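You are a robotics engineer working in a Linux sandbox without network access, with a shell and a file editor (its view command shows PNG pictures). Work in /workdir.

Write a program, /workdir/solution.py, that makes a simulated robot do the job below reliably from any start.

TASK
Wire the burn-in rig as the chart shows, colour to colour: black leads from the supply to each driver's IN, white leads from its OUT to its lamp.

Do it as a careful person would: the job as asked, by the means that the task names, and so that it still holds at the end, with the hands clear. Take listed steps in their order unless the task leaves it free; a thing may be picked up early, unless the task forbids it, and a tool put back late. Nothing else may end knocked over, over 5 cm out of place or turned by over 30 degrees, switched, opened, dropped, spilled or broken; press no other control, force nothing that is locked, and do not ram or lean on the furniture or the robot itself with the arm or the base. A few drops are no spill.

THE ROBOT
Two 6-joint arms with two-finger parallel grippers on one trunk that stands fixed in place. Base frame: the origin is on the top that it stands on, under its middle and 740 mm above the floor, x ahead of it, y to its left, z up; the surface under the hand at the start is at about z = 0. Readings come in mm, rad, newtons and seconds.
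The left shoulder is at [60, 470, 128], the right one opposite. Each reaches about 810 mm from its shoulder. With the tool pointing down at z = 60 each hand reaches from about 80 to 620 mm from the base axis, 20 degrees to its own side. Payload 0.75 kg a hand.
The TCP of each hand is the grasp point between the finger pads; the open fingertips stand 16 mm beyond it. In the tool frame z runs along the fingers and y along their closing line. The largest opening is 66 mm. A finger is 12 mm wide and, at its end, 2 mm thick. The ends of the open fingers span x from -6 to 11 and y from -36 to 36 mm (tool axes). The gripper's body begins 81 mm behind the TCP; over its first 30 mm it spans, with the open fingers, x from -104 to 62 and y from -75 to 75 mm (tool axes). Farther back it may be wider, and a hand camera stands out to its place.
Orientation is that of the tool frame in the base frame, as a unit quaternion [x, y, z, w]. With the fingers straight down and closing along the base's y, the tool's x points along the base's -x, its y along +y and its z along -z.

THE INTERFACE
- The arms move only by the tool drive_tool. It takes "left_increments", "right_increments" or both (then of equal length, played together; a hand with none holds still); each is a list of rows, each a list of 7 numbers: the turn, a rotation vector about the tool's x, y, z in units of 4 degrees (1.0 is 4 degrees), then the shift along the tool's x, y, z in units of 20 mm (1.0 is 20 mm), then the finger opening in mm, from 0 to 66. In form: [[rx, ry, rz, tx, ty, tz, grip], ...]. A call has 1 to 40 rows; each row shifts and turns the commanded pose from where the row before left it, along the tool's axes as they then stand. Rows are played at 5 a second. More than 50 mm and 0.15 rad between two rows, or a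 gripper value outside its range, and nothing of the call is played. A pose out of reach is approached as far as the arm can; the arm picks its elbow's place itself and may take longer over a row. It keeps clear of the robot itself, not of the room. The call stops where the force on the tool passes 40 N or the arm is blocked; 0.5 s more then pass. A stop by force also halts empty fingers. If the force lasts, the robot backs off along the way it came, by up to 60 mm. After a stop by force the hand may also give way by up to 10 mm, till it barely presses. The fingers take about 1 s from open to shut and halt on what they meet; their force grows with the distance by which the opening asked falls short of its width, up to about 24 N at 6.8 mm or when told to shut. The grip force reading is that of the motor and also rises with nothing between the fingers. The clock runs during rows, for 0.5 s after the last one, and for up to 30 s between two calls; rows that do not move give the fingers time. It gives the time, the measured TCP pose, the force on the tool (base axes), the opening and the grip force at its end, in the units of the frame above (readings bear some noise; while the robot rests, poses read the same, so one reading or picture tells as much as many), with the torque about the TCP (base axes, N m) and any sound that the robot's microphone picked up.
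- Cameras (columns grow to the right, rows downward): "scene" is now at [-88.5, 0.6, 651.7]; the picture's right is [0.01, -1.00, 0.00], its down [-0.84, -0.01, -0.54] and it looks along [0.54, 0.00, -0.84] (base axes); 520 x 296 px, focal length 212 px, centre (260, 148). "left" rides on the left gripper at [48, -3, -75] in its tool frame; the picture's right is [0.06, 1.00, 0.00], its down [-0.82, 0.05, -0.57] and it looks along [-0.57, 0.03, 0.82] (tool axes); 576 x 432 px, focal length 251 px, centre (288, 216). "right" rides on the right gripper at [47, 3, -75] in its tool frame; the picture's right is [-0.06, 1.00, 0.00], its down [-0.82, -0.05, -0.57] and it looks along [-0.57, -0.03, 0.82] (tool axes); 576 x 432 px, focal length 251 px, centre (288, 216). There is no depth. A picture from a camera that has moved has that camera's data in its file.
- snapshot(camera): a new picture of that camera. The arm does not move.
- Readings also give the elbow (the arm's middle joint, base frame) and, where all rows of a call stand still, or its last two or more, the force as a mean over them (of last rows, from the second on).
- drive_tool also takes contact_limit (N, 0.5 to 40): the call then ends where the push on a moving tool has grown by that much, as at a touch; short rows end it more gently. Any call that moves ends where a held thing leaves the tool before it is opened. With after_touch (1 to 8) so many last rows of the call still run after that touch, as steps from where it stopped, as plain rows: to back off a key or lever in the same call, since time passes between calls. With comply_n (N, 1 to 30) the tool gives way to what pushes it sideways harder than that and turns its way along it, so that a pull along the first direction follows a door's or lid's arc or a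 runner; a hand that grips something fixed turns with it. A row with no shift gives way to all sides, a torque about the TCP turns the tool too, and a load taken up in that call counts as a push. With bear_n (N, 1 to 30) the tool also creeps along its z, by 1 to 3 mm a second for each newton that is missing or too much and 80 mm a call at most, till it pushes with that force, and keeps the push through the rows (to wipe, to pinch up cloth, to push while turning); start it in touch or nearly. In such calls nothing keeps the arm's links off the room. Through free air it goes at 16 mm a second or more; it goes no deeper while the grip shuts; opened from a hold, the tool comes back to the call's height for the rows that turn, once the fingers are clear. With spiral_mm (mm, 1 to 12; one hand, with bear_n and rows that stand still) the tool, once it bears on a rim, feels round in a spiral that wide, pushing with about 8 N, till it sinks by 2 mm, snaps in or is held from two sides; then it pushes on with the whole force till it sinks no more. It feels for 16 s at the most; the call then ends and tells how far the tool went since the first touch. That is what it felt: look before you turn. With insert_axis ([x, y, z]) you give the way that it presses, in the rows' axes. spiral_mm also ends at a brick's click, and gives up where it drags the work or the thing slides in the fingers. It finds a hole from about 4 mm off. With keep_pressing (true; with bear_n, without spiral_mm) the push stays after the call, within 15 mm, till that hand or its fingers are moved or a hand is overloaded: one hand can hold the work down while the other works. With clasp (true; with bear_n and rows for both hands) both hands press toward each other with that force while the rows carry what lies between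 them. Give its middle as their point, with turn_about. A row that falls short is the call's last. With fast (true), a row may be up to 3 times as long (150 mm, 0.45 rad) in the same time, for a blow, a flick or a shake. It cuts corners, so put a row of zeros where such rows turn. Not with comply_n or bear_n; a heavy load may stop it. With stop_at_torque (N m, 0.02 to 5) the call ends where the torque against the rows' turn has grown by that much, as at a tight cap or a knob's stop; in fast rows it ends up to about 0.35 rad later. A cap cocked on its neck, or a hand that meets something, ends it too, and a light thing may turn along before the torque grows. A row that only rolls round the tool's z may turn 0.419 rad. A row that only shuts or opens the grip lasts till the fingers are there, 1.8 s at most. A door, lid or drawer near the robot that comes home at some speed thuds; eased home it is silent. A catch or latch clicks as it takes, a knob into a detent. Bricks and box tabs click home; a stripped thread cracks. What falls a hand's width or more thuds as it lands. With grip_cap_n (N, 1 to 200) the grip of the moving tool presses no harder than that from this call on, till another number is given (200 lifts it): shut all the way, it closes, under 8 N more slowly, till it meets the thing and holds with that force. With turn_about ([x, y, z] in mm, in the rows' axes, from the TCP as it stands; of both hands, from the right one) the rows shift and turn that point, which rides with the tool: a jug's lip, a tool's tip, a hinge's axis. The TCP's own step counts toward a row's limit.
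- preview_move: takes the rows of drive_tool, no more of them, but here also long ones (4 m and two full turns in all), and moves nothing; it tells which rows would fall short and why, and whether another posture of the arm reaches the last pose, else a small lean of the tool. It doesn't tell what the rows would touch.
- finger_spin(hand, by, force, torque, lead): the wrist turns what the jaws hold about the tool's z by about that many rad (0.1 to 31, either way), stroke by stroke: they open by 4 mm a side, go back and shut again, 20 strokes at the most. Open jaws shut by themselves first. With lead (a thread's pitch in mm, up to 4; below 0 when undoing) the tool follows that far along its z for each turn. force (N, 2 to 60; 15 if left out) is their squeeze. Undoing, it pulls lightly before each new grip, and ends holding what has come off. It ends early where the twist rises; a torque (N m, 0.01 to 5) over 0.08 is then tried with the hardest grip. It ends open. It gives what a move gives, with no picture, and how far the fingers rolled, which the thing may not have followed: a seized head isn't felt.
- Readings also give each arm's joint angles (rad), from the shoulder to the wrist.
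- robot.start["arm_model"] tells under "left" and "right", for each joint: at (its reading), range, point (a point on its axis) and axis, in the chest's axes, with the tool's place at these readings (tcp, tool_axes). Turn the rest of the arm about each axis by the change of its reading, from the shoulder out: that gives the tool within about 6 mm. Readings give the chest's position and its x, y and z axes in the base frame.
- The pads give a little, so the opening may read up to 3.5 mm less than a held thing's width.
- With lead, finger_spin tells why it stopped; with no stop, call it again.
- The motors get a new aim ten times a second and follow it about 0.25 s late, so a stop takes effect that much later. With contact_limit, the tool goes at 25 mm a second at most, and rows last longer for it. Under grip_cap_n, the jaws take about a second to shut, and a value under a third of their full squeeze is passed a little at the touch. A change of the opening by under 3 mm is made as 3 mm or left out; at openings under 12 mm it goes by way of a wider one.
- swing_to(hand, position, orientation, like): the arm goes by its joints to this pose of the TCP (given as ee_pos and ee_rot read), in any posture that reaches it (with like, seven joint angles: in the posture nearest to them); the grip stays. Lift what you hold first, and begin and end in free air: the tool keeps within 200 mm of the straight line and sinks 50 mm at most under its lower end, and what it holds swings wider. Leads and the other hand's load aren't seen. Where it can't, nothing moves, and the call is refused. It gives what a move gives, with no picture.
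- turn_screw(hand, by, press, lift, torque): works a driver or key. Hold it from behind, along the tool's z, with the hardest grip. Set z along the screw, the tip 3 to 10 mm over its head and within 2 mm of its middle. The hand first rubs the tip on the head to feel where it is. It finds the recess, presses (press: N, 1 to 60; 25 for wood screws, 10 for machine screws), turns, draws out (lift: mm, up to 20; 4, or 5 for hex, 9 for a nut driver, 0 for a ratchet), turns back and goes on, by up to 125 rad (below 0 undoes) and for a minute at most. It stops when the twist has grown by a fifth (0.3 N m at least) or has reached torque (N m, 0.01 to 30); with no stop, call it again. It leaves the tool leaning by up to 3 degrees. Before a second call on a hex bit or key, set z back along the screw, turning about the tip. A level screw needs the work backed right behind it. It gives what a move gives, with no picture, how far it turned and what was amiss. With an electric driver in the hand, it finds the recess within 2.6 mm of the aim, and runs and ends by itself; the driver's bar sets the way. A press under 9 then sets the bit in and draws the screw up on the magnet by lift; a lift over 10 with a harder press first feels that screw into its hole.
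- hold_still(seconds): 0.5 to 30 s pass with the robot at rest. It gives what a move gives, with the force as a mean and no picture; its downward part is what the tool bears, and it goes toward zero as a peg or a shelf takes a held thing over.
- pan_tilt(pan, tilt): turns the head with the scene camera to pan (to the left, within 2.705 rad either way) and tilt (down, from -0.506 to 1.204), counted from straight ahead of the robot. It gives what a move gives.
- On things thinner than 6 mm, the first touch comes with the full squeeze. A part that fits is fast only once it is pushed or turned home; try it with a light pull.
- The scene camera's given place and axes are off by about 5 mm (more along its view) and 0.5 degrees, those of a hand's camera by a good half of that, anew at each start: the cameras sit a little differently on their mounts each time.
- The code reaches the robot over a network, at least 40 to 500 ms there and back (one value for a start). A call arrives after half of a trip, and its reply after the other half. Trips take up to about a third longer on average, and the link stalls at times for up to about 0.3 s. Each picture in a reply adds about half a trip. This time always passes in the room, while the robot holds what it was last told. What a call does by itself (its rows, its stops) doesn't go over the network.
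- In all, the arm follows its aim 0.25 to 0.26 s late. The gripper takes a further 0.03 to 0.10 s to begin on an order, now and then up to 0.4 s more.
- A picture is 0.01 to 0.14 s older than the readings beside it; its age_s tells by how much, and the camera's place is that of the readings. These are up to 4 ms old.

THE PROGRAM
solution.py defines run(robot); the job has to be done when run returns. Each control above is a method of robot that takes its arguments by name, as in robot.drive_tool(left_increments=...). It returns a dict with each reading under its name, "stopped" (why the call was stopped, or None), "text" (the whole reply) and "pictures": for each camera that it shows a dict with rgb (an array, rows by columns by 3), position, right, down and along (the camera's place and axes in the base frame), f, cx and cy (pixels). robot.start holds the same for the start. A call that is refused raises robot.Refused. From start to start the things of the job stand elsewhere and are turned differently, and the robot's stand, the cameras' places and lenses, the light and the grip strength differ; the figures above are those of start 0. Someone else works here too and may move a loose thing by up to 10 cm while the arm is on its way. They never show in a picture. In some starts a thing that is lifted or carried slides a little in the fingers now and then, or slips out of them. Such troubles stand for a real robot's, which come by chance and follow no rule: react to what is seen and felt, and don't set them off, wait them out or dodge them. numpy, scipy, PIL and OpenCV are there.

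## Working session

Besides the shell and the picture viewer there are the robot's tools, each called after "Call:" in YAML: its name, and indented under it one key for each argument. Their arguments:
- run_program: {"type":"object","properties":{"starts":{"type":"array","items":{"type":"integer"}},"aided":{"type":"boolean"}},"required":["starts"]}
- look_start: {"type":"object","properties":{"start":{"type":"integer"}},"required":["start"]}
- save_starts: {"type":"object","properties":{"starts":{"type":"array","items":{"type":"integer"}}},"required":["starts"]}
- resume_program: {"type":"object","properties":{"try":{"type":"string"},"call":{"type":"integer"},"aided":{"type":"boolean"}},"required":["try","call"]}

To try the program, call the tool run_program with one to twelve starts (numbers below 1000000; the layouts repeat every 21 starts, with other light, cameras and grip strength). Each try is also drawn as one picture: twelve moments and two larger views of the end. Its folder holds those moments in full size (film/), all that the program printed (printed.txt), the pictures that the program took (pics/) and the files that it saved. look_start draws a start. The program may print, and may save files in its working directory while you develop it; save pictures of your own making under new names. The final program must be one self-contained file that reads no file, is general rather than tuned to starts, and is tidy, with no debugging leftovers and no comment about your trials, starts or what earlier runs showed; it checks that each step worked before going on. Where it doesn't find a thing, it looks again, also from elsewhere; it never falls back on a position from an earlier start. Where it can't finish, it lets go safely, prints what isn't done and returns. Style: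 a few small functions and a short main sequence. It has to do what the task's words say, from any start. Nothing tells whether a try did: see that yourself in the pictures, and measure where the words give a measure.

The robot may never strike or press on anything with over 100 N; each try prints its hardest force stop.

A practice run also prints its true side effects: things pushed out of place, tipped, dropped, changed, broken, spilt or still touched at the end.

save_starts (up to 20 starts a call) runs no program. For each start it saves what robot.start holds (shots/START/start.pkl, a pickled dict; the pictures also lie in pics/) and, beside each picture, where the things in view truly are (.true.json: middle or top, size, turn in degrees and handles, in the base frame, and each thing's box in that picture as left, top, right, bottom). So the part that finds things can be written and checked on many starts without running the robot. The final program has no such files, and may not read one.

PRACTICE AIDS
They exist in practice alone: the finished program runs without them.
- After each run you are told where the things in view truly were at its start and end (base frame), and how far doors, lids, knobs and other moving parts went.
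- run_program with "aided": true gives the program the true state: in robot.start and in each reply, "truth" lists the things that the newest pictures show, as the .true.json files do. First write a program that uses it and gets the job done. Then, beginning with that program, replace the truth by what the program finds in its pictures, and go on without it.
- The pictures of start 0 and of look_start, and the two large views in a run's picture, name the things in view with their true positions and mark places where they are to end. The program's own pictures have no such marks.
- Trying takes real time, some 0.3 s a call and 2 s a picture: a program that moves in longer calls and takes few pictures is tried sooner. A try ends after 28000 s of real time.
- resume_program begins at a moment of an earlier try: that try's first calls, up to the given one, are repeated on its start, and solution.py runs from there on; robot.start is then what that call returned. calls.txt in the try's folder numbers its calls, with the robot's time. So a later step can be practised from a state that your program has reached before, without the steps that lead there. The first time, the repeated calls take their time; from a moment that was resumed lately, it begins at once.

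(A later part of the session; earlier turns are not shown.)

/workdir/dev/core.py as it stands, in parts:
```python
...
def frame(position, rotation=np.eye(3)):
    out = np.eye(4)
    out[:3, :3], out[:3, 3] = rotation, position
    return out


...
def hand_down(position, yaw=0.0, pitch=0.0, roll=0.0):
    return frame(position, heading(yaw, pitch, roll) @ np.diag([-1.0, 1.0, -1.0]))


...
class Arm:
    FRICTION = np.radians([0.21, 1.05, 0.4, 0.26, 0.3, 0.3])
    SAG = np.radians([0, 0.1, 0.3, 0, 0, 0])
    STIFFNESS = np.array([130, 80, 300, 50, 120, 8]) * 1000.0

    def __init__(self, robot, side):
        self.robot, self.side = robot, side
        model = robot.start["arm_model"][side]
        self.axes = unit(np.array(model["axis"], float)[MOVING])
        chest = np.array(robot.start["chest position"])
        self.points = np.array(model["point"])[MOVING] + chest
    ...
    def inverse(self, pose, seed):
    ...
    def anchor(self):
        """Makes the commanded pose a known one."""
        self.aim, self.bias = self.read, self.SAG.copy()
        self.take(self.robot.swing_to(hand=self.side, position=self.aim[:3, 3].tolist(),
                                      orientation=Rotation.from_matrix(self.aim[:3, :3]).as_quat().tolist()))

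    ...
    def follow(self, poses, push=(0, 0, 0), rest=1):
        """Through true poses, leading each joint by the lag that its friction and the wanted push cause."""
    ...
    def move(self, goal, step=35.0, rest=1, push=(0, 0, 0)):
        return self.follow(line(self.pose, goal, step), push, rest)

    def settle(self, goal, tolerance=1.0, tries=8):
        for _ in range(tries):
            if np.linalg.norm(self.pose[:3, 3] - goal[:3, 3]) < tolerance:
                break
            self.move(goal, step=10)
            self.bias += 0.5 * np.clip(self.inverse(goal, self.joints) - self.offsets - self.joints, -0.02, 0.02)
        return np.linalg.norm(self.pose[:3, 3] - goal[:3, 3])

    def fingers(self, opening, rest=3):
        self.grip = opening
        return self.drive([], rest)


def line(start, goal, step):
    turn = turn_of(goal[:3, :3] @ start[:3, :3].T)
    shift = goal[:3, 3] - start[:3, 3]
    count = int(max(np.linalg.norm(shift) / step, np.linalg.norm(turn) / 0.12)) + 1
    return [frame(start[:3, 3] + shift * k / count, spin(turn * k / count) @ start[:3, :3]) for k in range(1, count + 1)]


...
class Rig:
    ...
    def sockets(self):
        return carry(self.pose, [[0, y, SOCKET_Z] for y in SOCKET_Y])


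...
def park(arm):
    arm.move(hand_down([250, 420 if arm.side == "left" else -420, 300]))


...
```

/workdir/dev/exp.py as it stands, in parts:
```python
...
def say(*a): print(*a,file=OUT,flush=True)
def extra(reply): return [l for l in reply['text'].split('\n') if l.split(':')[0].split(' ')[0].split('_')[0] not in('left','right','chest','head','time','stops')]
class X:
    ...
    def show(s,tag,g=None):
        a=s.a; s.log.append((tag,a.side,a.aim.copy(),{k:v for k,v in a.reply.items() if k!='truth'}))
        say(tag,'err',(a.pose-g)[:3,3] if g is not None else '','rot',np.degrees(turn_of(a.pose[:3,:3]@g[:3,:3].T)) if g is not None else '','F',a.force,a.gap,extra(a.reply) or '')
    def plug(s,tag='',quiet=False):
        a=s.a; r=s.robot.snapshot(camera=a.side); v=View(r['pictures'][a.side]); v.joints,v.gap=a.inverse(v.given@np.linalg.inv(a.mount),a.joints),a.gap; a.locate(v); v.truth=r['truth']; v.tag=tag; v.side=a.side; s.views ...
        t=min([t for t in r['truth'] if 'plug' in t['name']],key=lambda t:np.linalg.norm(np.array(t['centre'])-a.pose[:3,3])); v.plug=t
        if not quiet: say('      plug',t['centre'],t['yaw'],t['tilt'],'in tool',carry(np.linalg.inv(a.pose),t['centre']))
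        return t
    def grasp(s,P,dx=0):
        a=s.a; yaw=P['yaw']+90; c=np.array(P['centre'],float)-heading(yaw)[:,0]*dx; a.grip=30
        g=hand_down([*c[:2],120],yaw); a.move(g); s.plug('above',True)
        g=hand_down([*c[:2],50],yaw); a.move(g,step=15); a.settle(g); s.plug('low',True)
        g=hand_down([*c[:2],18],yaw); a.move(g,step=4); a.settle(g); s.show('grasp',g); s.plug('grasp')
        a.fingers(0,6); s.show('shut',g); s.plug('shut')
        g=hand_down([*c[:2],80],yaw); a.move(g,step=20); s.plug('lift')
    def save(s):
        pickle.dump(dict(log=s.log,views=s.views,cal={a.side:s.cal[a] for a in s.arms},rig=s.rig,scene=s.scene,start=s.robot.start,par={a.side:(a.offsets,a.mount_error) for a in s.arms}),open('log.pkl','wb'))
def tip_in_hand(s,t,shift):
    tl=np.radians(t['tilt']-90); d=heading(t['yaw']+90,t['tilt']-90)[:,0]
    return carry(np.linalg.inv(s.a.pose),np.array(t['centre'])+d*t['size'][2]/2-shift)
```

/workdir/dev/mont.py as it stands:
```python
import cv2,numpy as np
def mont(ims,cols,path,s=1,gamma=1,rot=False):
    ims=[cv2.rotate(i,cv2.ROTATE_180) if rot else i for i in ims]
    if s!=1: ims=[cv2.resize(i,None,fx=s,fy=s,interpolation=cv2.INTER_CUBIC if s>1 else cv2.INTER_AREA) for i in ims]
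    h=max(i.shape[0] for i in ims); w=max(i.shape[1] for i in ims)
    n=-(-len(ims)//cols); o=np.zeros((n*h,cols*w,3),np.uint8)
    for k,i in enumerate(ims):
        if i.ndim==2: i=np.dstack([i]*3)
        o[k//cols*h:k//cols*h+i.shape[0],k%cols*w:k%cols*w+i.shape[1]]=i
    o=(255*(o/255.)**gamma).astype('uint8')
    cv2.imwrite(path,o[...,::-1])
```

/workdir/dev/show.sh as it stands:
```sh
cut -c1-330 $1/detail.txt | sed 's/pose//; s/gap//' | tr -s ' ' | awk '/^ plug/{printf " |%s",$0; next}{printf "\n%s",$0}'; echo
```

```bash
cd /workdir; sed -i 's/SAG = np.radians(\[0, 0.1, 0.3, 0, 0, 0\])/SAG = np.radians([0, -1.1, -0.15, 0, -0.1, 0])/' dev/core.py
cat > solution.py <<'E'
import sys; sys.path.insert(0,'/workdir/dev')
from exp import *
def run(robot):
    s=X(robot); a=s.a; rig=s.rig
    shift=np.array([420-rig.place[0],50*np.sign(rig.place[1])-rig.place[1],0])
    F={}
    for p in ([300,200,200],[200,200,200],[200,50,200]):
        a.move(hand_down(p,-90)); s.plug('find',True)
        for t in s.views[-1].truth:
            if t['name']=='flat plug' and abs(t['yaw'])>90 and t['centre'][1]>-20: F[tuple(t['centre'])]=t
    say(list(F))
    for P,k in zip(sorted(F.values(),key=lambda t:-t['centre'][0]),(4,2)):
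        a.move(hand_down([250,200,150],-45))
        s.grasp(P)
        S=rig.sockets[k]; say('socket',S)
        a.move(hand_down([300,S[1],100],-45),step=25)
        g=hand_down(S+[-70,0,40],0); a.move(g,step=25); t=s.plug('front')
        inhand=tip_in_hand(s,t,shift)
        def at(d): 
            g=hand_down([0,0,0],0); g[:3,3]=S+d-g[:3,:3]@inhand; return g
        g0=at([0,0,0])
        g=at([-15,0,0]); a.move(g,step=10); a.settle(g); say('bias',np.degrees(a.bias))
        g=at([-2,0,0]); a.move(g,step=2); a.settle(g,.6); s.show('near',g0); s.plug('near'); say('bias',np.degrees(a.bias))
        a.move(at([1,0,0]),push=[2,0,0]); s.show('touch',g0); s.plug('touch')
        for r in (1,2,3):
            if (a.pose-g0)[0,3]>2: break
            a.follow([at([1.5,r*np.cos(t),r*np.sin(t)]) for t in np.arange(13)*np.pi/6]+[at([1.5,0,0])],push=[4,0,0]); s.show('circle %d'%r,g0); s.plug('circle')
        for f in (4,8,10,12,14,16,18,20,22,24):
            d=(a.pose-g0)[0,3]
            ok=a.move(at([d+2,0,0]),push=[f,0,0],rest=2); s.show('press %d'%f,g0); s.plug('push')
            if extra(a.reply) or a.force[0]<-34: break
        a.move(a.pose); s.show('relax',g0); s.plug('relax')
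        a.fingers(26,5); s.show('open',g0); s.plug('open')
        a.move(frame([-5,0,40])@a.pose); s.plug('up'); a.anchor()
    park(a); s.plug('end'); robot.snapshot(camera='scene')
    s.save()
E
```

```text
(no output)
```

Call:
run_program:
  starts: [1,3]
  aided: true

```text
start 1: the program ran to its end; ended at 121 s after 92 calls; force stops 0; side effects: none; picture: runs/012_start1/film.png
truly, at the start (base frame, mm): black lead middle [404.0, 172.0, 3.0]; round plug middle [402.0, 328.0, 6.0], turned 0.0 degrees; round plug middle [402.0, 16.0, 6.0], turned -180.0 degrees; black lead middle [272.0, -103.0, 3.0]; round plug middle [286.0, 52.0, 6.0], turned -6.0 degrees; round plug middle [255.0, -259.0, 6.0], turned 174.0 degrees; black lead middle [380.0, 333.0, 3.0]; round plug middle [372.0, 489.0, 6.0], turned 2.0 degrees; round plug middle [385.0, 177.0, 6.0], turned -178.0 degrees; black lead middle [359.0, -64.0, 3.0]; round plug middle [335.0, 91.0, 6.0], turned 8.0 degrees; round plug middle [380.0, -218.0, 6.0], turned -172.0 degrees; white lead middle [233.0, 300.0, 3.0]; flat plug middle [273.0, 482.0, 6.0], turned -13.0 degrees; flat plug middle [190.0, 119.0, 6.0], turned 167.0 degrees; white lead middle [189.0, -208.0, 3.0]
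truly, at the end (base frame, mm): black lead middle [404.0, 172.0, 3.0]; round plug middle [402.0, 16.0, 6.0], turned -180.0 degrees; black lead middle [272.0, -103.0, 3.0]; round plug middle [286.0, 52.0, 6.0], turned -6.0 degrees; round plug middle [255.0, -259.0, 6.0], turned 174.0 degrees; black lead middle [380.0, 333.0, 3.0]; round plug middle [372.0, 489.0, 6.0], turned 2.0 degrees; round plug middle [385.0, 177.0, 6.0], turned -178.0 degrees; black lead middle [359.0, -64.0, 3.0]; round plug middle [335.0, 91.0, 6.0], turned 8.0 degrees; round plug middle [380.0, -218.0, 6.0], turned -172.0 degrees; white lead middle [291.0, 318.0, 11.0]; flat plug middle [277.0, 491.0, 6.0], turned -17.0 degrees; flat plug middle [407.0, 209.0, 36.0], turned -90.0 degrees; white lead middle [189.0, -208.0, 3.0]; flat plug middle [176.0, -23.0, 6.0], turned 3.0 degrees
calibration (np.float64(0.11786312840932567), 65) [422.2  50.2   0. ]

start 3: the program ran to its end; ended at 137 s after 108 calls; force stops 0; side effects: none; picture: runs/012_start3/film.png
truly, at the start (base frame, mm): black lead middle [331.0, 177.0, 3.0]; round plug middle [282.0, 326.0, 6.0], turned 18.0 degrees; round plug middle [378.0, 28.0, 6.0], turned -162.0 degrees; black lead middle [371.0, -197.0, 3.0]; round plug middle [360.0, -41.0, 6.0], turned 4.0 degrees; round plug middle [379.0, -353.0, 6.0], turned -176.0 degrees; black lead middle [366.0, 314.0, 4.0]; round plug middle [390.0, 467.0, 6.0], turned -3.0 degrees; round plug middle [317.0, 167.0, 6.0], turned 162.0 degrees; black lead middle [314.0, -150.0, 3.0]; round plug middle [318.0, 6.0, 6.0], turned -2.0 degrees; round plug middle [308.0, -306.0, 6.0], turned 178.0 degrees; white lead middle [176.0, 256.0, 3.0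]; flat plug middle [193.0, 441.0, 6.0], turned -6.0 degrees; flat plug middle [155.0, 71.0, 6.0], turned 174.0 degrees; white lead middle [196.0, -128.0, 3.0]
truly, at the end (base frame, mm): black lead middle [331.0, 177.0, 3.0]; round plug middle [282.0, 326.0, 6.0], turned 18.0 degrees; round plug middle [378.0, 28.0, 6.0], turned -162.0 degrees; black lead middle [371.0, -197.0, 3.0]; round plug middle [360.0, -41.0, 6.0], turned 4.0 degrees; round plug middle [379.0, -353.0, 6.0], turned -176.0 degrees; black lead middle [366.0, 314.0, 4.0]; round plug middle [390.0, 467.0, 6.0], turned -3.0 degrees; round plug middle [317.0, 167.0, 6.0], turned 162.0 degrees; black lead middle [314.0, -150.0, 3.0]; round plug middle [318.0, 6.0, 6.0], turned -2.0 degrees; round plug middle [308.0, -306.0, 6.0], turned 178.0 degrees; white lead middle [271.0, 312.0, 11.0]; flat plug middle [192.0, 475.0, 6.0], turned 10.0 degrees; flat plug middle [406.0, 209.0, 36.0], turned -90.0 degrees; white lead middle [196.0, -128.0, 3.0]
calibration (np.float64(0.26314686521013186), 66) [414.8  53.3   0. ]
```

```bash
cd /workdir; sh dev/show.sh runs/012_start1 | cut -c1-170; sh dev/show.sh runs/012_start3 | cut -c1-170
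```

```text
[(190.0, 119.0, 6.0)]
grasp err [-0.1 -0.2 -0.3] rot [ 0.1 -0. -0.1] F [-1.5 4.3 -1.3] 30.0  | plug [190.0, 119.0, 6.0] 167.0 90 in tool [ 0.2 0. 11.7]
shut err [ 0.3 -0.4 -0.1] rot [ 0.1 -0. -0.1] F [-1.7 3. -0.7] 12.9  | plug [189.0, 119.0, 6.0] 167.0 90 in tool [ 0.1 -1.4 11.9] | plug [186.0, 118.0, 69.0] 167.0 90 in 
socket [421.6 209.2 36. ] | plug [351.0, 209.0, 63.0] -90.0 93 in tool [ 0.1 0.1 12.2]
bias [-0.1 -1.2 -0. 0.3 -0.1 -0.2]
near err [-2.5 -0.1 -0.2] rot [-0.1 0. -0.4] F [-3.2 3. -0.6] 12.9  | plug [395.0, 209.0, 35.0] -91.0 93 in tool [ 0.1 0.2 11.7]
bias [-0.2 -1.1 -0.2 0.2 -0.1 -0. ]
touch err [1.7 0.3 0.6] rot [ 0.2 -0.2 0.2] F [-9.5 5.2 1.3] 12.9  | plug [399.0, 209.0, 36.0] -90.0 91 in tool [ 0.3 -0.4 11.5]
circle 1 err [3. 0.3 0.6] rot [-0.2 -0.3 0.2] F [-3.6 0.5 -4.5] 12.9  | plug [400.0, 209.0, 36.0] -90.0 91 in tool [ 0.5 -0.3 11.5]
press 4 err [3.5 0.2 0.7] rot [ 0.2 0.3 -0. ] F [-15.2 6.6 0.5] 12.9  | plug [401.0, 209.0, 36.0] -90.0 91 in tool [-0. -0.2 11.6]
press 8 err [5. 0.4 0.6] rot [ 0.1 0. -0.2] F [-18.3 5.2 0.8] 12.9  | plug [402.0, 209.0, 36.0] -90.0 91 in tool [ 0.6 -0.4 11.5]
press 10 err [9.6 0.3 0.8] rot [-0.1 -0.2 0.2] F [-15.6 3.8 -1. ] 12.9 ['heard: snap'] | plug [407.0, 209.0, 36.0] -90.0 91 in tool [ 0.1 -0.2 11.6]
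relax err [9.8 0.2 0.8] rot [-0.2 -0.2 0.4] F [-1.8 1.5 -1.8] 12.9  | plug [407.0, 209.0, 36.0] -90.0 91 in tool [ 0.4 -0.1 11.6]
open err [ 9.6 -0. 0.8] rot [-0.2 -0.2 0.4] F [ 0.4 -0.2 -0.2] 25.7  | plug [407.0, 209.0, 36.0] -90.0 91 in tool [ 0.2 0.1 11.6] | plug [407.0, 209.0, 36.0] -90.0 91 in 

[(155.0, 71.0, 6.0)]
grasp err [ 0. -0.9 -0.2] rot [-0.2 0. 0.4] F [ 1.8 -4.3 -1.7] 29.9  | plug [155.0, 71.0, 6.0] 174.0 90 in tool [ 0.9 -0.1 11.8]
shut err [-1.1 0.4 0.3] rot [0.1 0.2 0.4] F [ 0.2 -0.4 -0.7] 12.8  | plug [160.0, 71.0, 6.0] 174.0 91 in tool [ 0.2 6.1 12.3] | plug [161.0, 71.0, 68.0] 173.0 91 in tool 
socket [413.2 212.3 36. ] | plug [348.0, 211.0, 62.0] -91.0 91 in tool [-4.5 -2.5 12.1]
bias [ 0.1 -1.1 -0.1 -0.1 -0.3 -0.2]
near err [-1.8 0.5 -0. ] rot [ 0.2 -0. 0.1] F [ 0.1 0. -0.6] 12.8  | plug [395.0, 210.0, 36.0] -91.0 91 in tool [-4.8 -2.3 11.8]
bias [ 0.1 -1.1 -0.4 0.2 -0.1 -0.1]
touch err [ 1.3 0.3 -0.1] rot [-0.3 0.1 0.1] F [-8.7 5.9 0.8] 12.8  | plug [398.0, 209.0, 36.0] -91.0 91 in tool [-4.7 -3.1 11.6]
circle 1 err [3.3 0. 0.1] rot [ 0.1 -0.5 0. ] F [-5.2 1.8 -6.3] 12.8  | plug [400.0, 209.0, 35.0] -91.0 92 in tool [-4.6 -2.8 12.9]
press 4 err [3.7 0. 0.1] rot [ 0.1 0.3 -0.1] F [-16.2 7.7 1.1] 12.8  | plug [401.0, 209.0, 36.0] -91.0 91 in tool [-5.5 -2.8 11.9]
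press 8 err [5.5 0.1 0. ] rot [-0.1 0.1 0.3] F [-18.1 5.4 1. ] 12.8  | plug [402.0, 209.0, 36.0] -90.0 91 in tool [-4.5 -2.9 11.8]
press 10 err [6.3 0.4 0.2] rot [ 0.1 0.2 -0.3] F [-23.9 8. 0.3] 12.8  | plug [403.0, 209.0, 36.0] -91.0 91 in tool [-4.9 -3.2 12. ]
press 12 err [ 9.6 0.3 -0.1] rot [ 0.1 -0.1 0.5] F [-25.7 7.2 -1.6] 12.8 ['heard: snap'] | plug [406.0, 209.0, 36.0] -90.0 91 in tool [-4.4 -3.1 11.7]
relax err [ 9.5 -0. 0. ] rot [-0.1 -0.1 0.4] F [-0.6 1.1 -1.3] 12.8  | plug [406.0, 209.0, 36.0] -90.0 91 in tool [-4.5 -2.8 11.8]
open err [ 9.6 -0.1 0.2] rot [-0.1 -0.1 0.4] F [-1. 1.8 -0.1] 25.8  | plug [406.0, 209.0, 36.0] -90.0 91 in tool [-4.4 -2.7 12. ] | plug [406.0, 209.0, 36.0] -90.0 91 in 
```

```bash
cd /workdir; cat > dev/t.py <<'E'
import pickle,sys,json,glob; sys.path.insert(0,'dev')
from core import *
np.set_printoptions(precision=2,suppress=True,linewidth=200)
class R: start=pickle.load(open('shots/0/start.pkl','rb'))
a=Arm(R,'left'); print(a.limits); print(a.points); print(a.axes); print(a.zero)
for p in ([407,71,47],[407,13,47],[407,-29,47],[407,-71,47],[330,-60,90],[330,0,90],[407,453,47],[39,333,18],[100,300,18],[130,330,170],[250,520,170],[250,-30,170],[200,-80,18]):
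    for roll in (0,-15):
        q=a.joints
        for g in line(a.pose,hand_down(p,0,0,roll),40):
            q=a.inverse(g,q)
            if q is None: break
        print(p,roll,q, end=' | ')
    print()
for k in range(20):
    T=json.load(open(f'shots/{k}/pics/000_scene.true.json')); T=T if isinstance(T,list) else T['things']
    P=[t for t in T if t['name']=='round plug']
    print(k,' '.join('(%d,%d,%d)'%(*t['centre'][:2],t['yaw']+90) +(' |' if i%2 else '') for i,t in enumerate(P)))
E
python3 dev/t.py
```

```text
[[-3.05  3.05]
 [-1.82  1.22]
 [ 0.03  3.11]
 [-3.05  3.05]
 [-1.83  2.2 ]
 [-3.05  3.05]]
[[ 59.8 470.1  80. ]
 [ 59.8 470.1 128. ]
 [132.7 408.  418.5]
 [284.8 278.5 428.9]
 [360.8 213.7 434. ]
 [359.8 214.4 329.3]]
[[ 0.    0.   -1.  ]
 [ 0.65  0.76  0.  ]
 [ 0.65  0.76  0.  ]
 [-0.76  0.65 -0.05]
 [ 0.65  0.76 -0.  ]
 [ 0.01 -0.01  1.  ]]
[0.71 0.12 1.4  0.   1.63 0.7 ]
[407, 71, 47] 0 [0.85 0.7  1.12 0.   1.32 0.85] | [407, 71, 47] -15 [0.79 0.57 1.37 0.22 1.02 0.69] | 
[407, 13, 47] 0 [0.92 0.92 0.71 0.   1.52 0.92] | [407, 13, 47] -15 [0.86 0.72 1.1  0.19 1.13 0.8 ] | 
[407, -29, 47] 0 None | [407, -29, 47] -15 [0.91 0.87 0.81 0.17 1.25 0.87] | 
[407, -71, 47] 0 None | [407, -71, 47] -15 None | 
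[330, -60, 90] 0 None | [330, -60, 90] -15 [1.06 0.76 0.88 0.13 1.27 1.03] | 
[330, 0, 90] 0 [1.05 0.72 0.93 0.   1.49 1.05] | [330, 0, 90] -15 [1.   0.55 1.26 0.16 1.12 0.94] | 
[407, 453, 47] 0 [0.05 0.14 2.03 0.   0.97 0.05] | [407, 453, 47] -15 [-0.1   0.16  2.04  0.31  1.   -0.28] | 
[39, 333, 18] 0 [ 1.72 -0.46  2.79  0.    0.82  1.72] | [39, 333, 18] -15 [ 1.81 -0.7   2.94 -0.1   0.66  1.88] | 
[100, 300, 18] 0 [ 1.34 -0.31  2.68  0.    0.78  1.34] | [100, 300, 18] -15 [ 1.24 -0.49  2.84  0.16  0.56  1.12] | 
[130, 330, 170] 0 [ 1.11 -0.68  2.35  0.    1.47  1.11] | [130, 330, 170] -15 [ 0.9  -0.85  2.45  0.17  1.34  0.88] | 
[250, 520, 170] 0 [-0.26 -0.53  2.26 -0.    1.41 -0.26] | [250, 520, 170] -15 [-0.49 -0.45  2.23  0.23  1.5  -0.52] | 
[250, -30, 170] 0 [1.21 0.7  0.69 0.   1.74 1.21] | [250, -30, 170] -15 [1.17 0.46 1.13 0.11 1.31 1.15] | 
[200, -80, 18] 0 [1.32 0.9  0.84 0.   1.4  1.32] | [200, -80, 18] -15 [1.3  0.7  1.25 0.09 0.95 1.25] | 
0 (366,469,90) (368,156,-90) | (381,89,73) (289,-209,253) | (347,367,78) (281,61,258) | (394,27,90) (393,-285,270) |
1 (402,328,90) (402,16,-90) | (286,52,84) (255,-259,264) | (372,489,92) (385,177,-88) | (335,91,98) (380,-218,-82) |
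2 (279,303,86) (292,-6,265) | (335,-152,105) (408,-456,-84) | (388,290,91) (395,-23,-89) | (382,-84,86) (353,-395,269) |
3 (282,326,108) (378,28,-72) | (360,-41,94) (379,-353,-86) | (390,467,87) (317,167,252) | (318,6,88) (308,-306,268) |
4 (255,273,103) (325,-31,-77) | (224,-76,90) (226,-388,-90) | (308,125,269) (340,-121,82) | (299,-431,262)
5 (374,443,88) (362,131,268) | (275,-43,93) (280,-355,-88) | (389,299,88) (377,-13,268) | (315,35,105) (397,-266,-75) |
6 (396,308,92) (410,-4,-88) | (275,-73,94) (215,-376,262) | (330,323,84) (299,12,264) | (327,-136,104) (405,-439,-76) |
7 (395,397,87) (377,85,267) | (293,-102,89) (278,-414,-86) | (309,211,103) (380,-94,-77) | (274,-34,95) (254,-343,-86) |
8 (387,410,89) (381,98,269) | (151,91,102) (216,-215,-78) | (357,477,84) (325,166,264) | (343,80,84) (305,-231,263) |
9 (405,476,85) (380,165,265) | (388,-57,89) (268,-335,258) | (255,383,100) (299,73,-82) | (355,58,70) (353,-248,-80) |
10 (268,390,94) (289,78,-86) | (284,10,84) (213,-291,270) | (336,402,96) (366,91,-84) | (322,-7,83) (287,-317,263) |
11 (359,328,89) (356,15,269) | (287,-122,90) (289,-434,-90) | (322,285,87) (305,-27,267) | (400,14,84) (363,-296,261) |
12 (388,313,94) (412,1,-86) | (274,59,105) (374,-237,-73) | (384,461,95) (412,150,-85) | (356,-57,84) (279,-358,258) |
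13 (271,450,94) (292,138,-86) | (273,66,80) (218,-241,260) | (362,321,99) (410,12,-81) | (352,-55,80) (298,-363,260) |
14 (383,307,91) (387,-5,-89) | (359,-81,90) (361,-394,-88) | (283,359,106) (372,59,-74) | (409,-153,75) (325,-454,255) |
15 (292,397,89) (285,84,269) | (368,75,75) (289,-227,255) | (409,474,86) (386,162,266) | (384,-45,84) (353,-355,264) |
16 (284,343,101) (400,54,-67) | (386,-25,85) (366,-336,-82) | (367,319,105) (341,18,-82) | (365,-141,77) (336,-450,-84) |
17 (266,293,95) (293,-18,-85) | (369,-185,74) (281,-485,254) | (383,282,93) (397,-31,-88) | (410,-124,82) (365,-433,262) |
18 (290,377,97) (377,79,-79) | (364,-81,82) (346,-387,252) | (338,349,71) (290,42,265) | (401,-2,85) (326,-301,-90) |
19 (383,380,88) (371,68,269) | (284,78,88) (275,-234,268) | (363,457,80) (327,147,264) | (297,-29,96) (327,-340,-84) |
```

```bash
cd /workdir; python3 -c "
import sys,pickle; sys.path.insert(0,'dev')
from mont import *
from core import *
L=pickle.load(open('runs/012_start3/log.pkl','rb'))
V=L['views']
ims=[V[0].rgb,V[2].rgb,L['cal']['right'][4].rgb,L['cal']['left'][8].rgb,V[-1].rgb,L['cal']['right'][0].rgb]
mont(ims,3,'dev/m0.png',1.1,0.8,True)
"
```

```text
(no output)
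```

View /workdir/dev/m0.png

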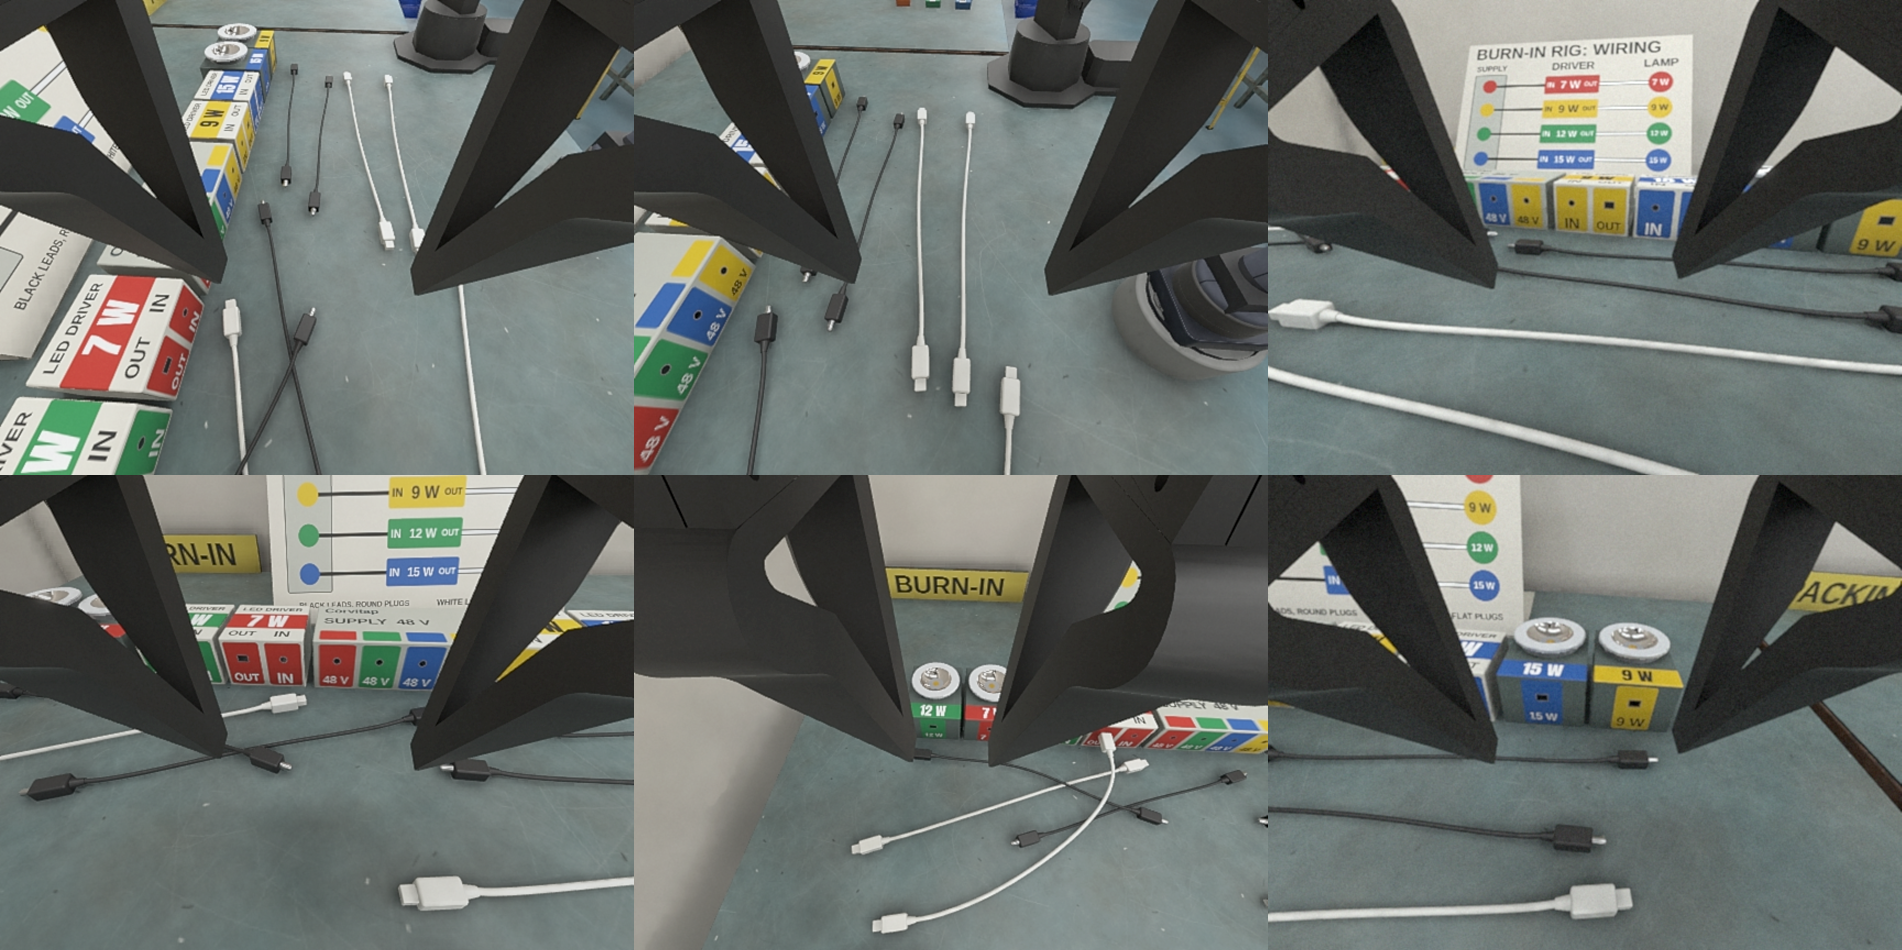

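```bash
cd /workdir; cat > solution.py <<'E'
import sys; sys.path.insert(0,'/workdir/dev')
from exp import *
def run(robot):
    s=X(robot)
    for a,sg in zip(s.arms,(1,-1)):
        s.a=a
        for y in (540,420,300,180,60,-30):
            a.move(hand_down([225,sg*y,180],-90*sg,-10),rest=3); s.show('sweep'); s.plug('sweep',True)
        a.move(hand_down([250,sg*100,150],-90*sg))
        P=[t for v in s.views for t in v.truth if 'plug' in t['name'] and 0<sg*t['centre'][1]<250 and 120<t['centre'][0]<385 and abs(t['yaw']+90+90*sg+180)%360-180<40]
        P=list({tuple(t['centre']):t for t in P if abs((t['yaw']+90+90*sg+180)%360-180)<40}.values())
        for t in P[:3]:
            a.grip=40
            for z in (110,60):
                a.move(hand_down([*t['centre'][:2],z],(t['yaw']+270)%360-180),rest=3); s.plug('hover%d'%z,True)
            a.move(hand_down([*t['centre'][:2],110],(t['yaw']+270)%360-180))
        a.grip=66; a.move(hand_down([250,sg*200,200],0)); park(a)
    s.save()
E
```

```text
(no output)
```

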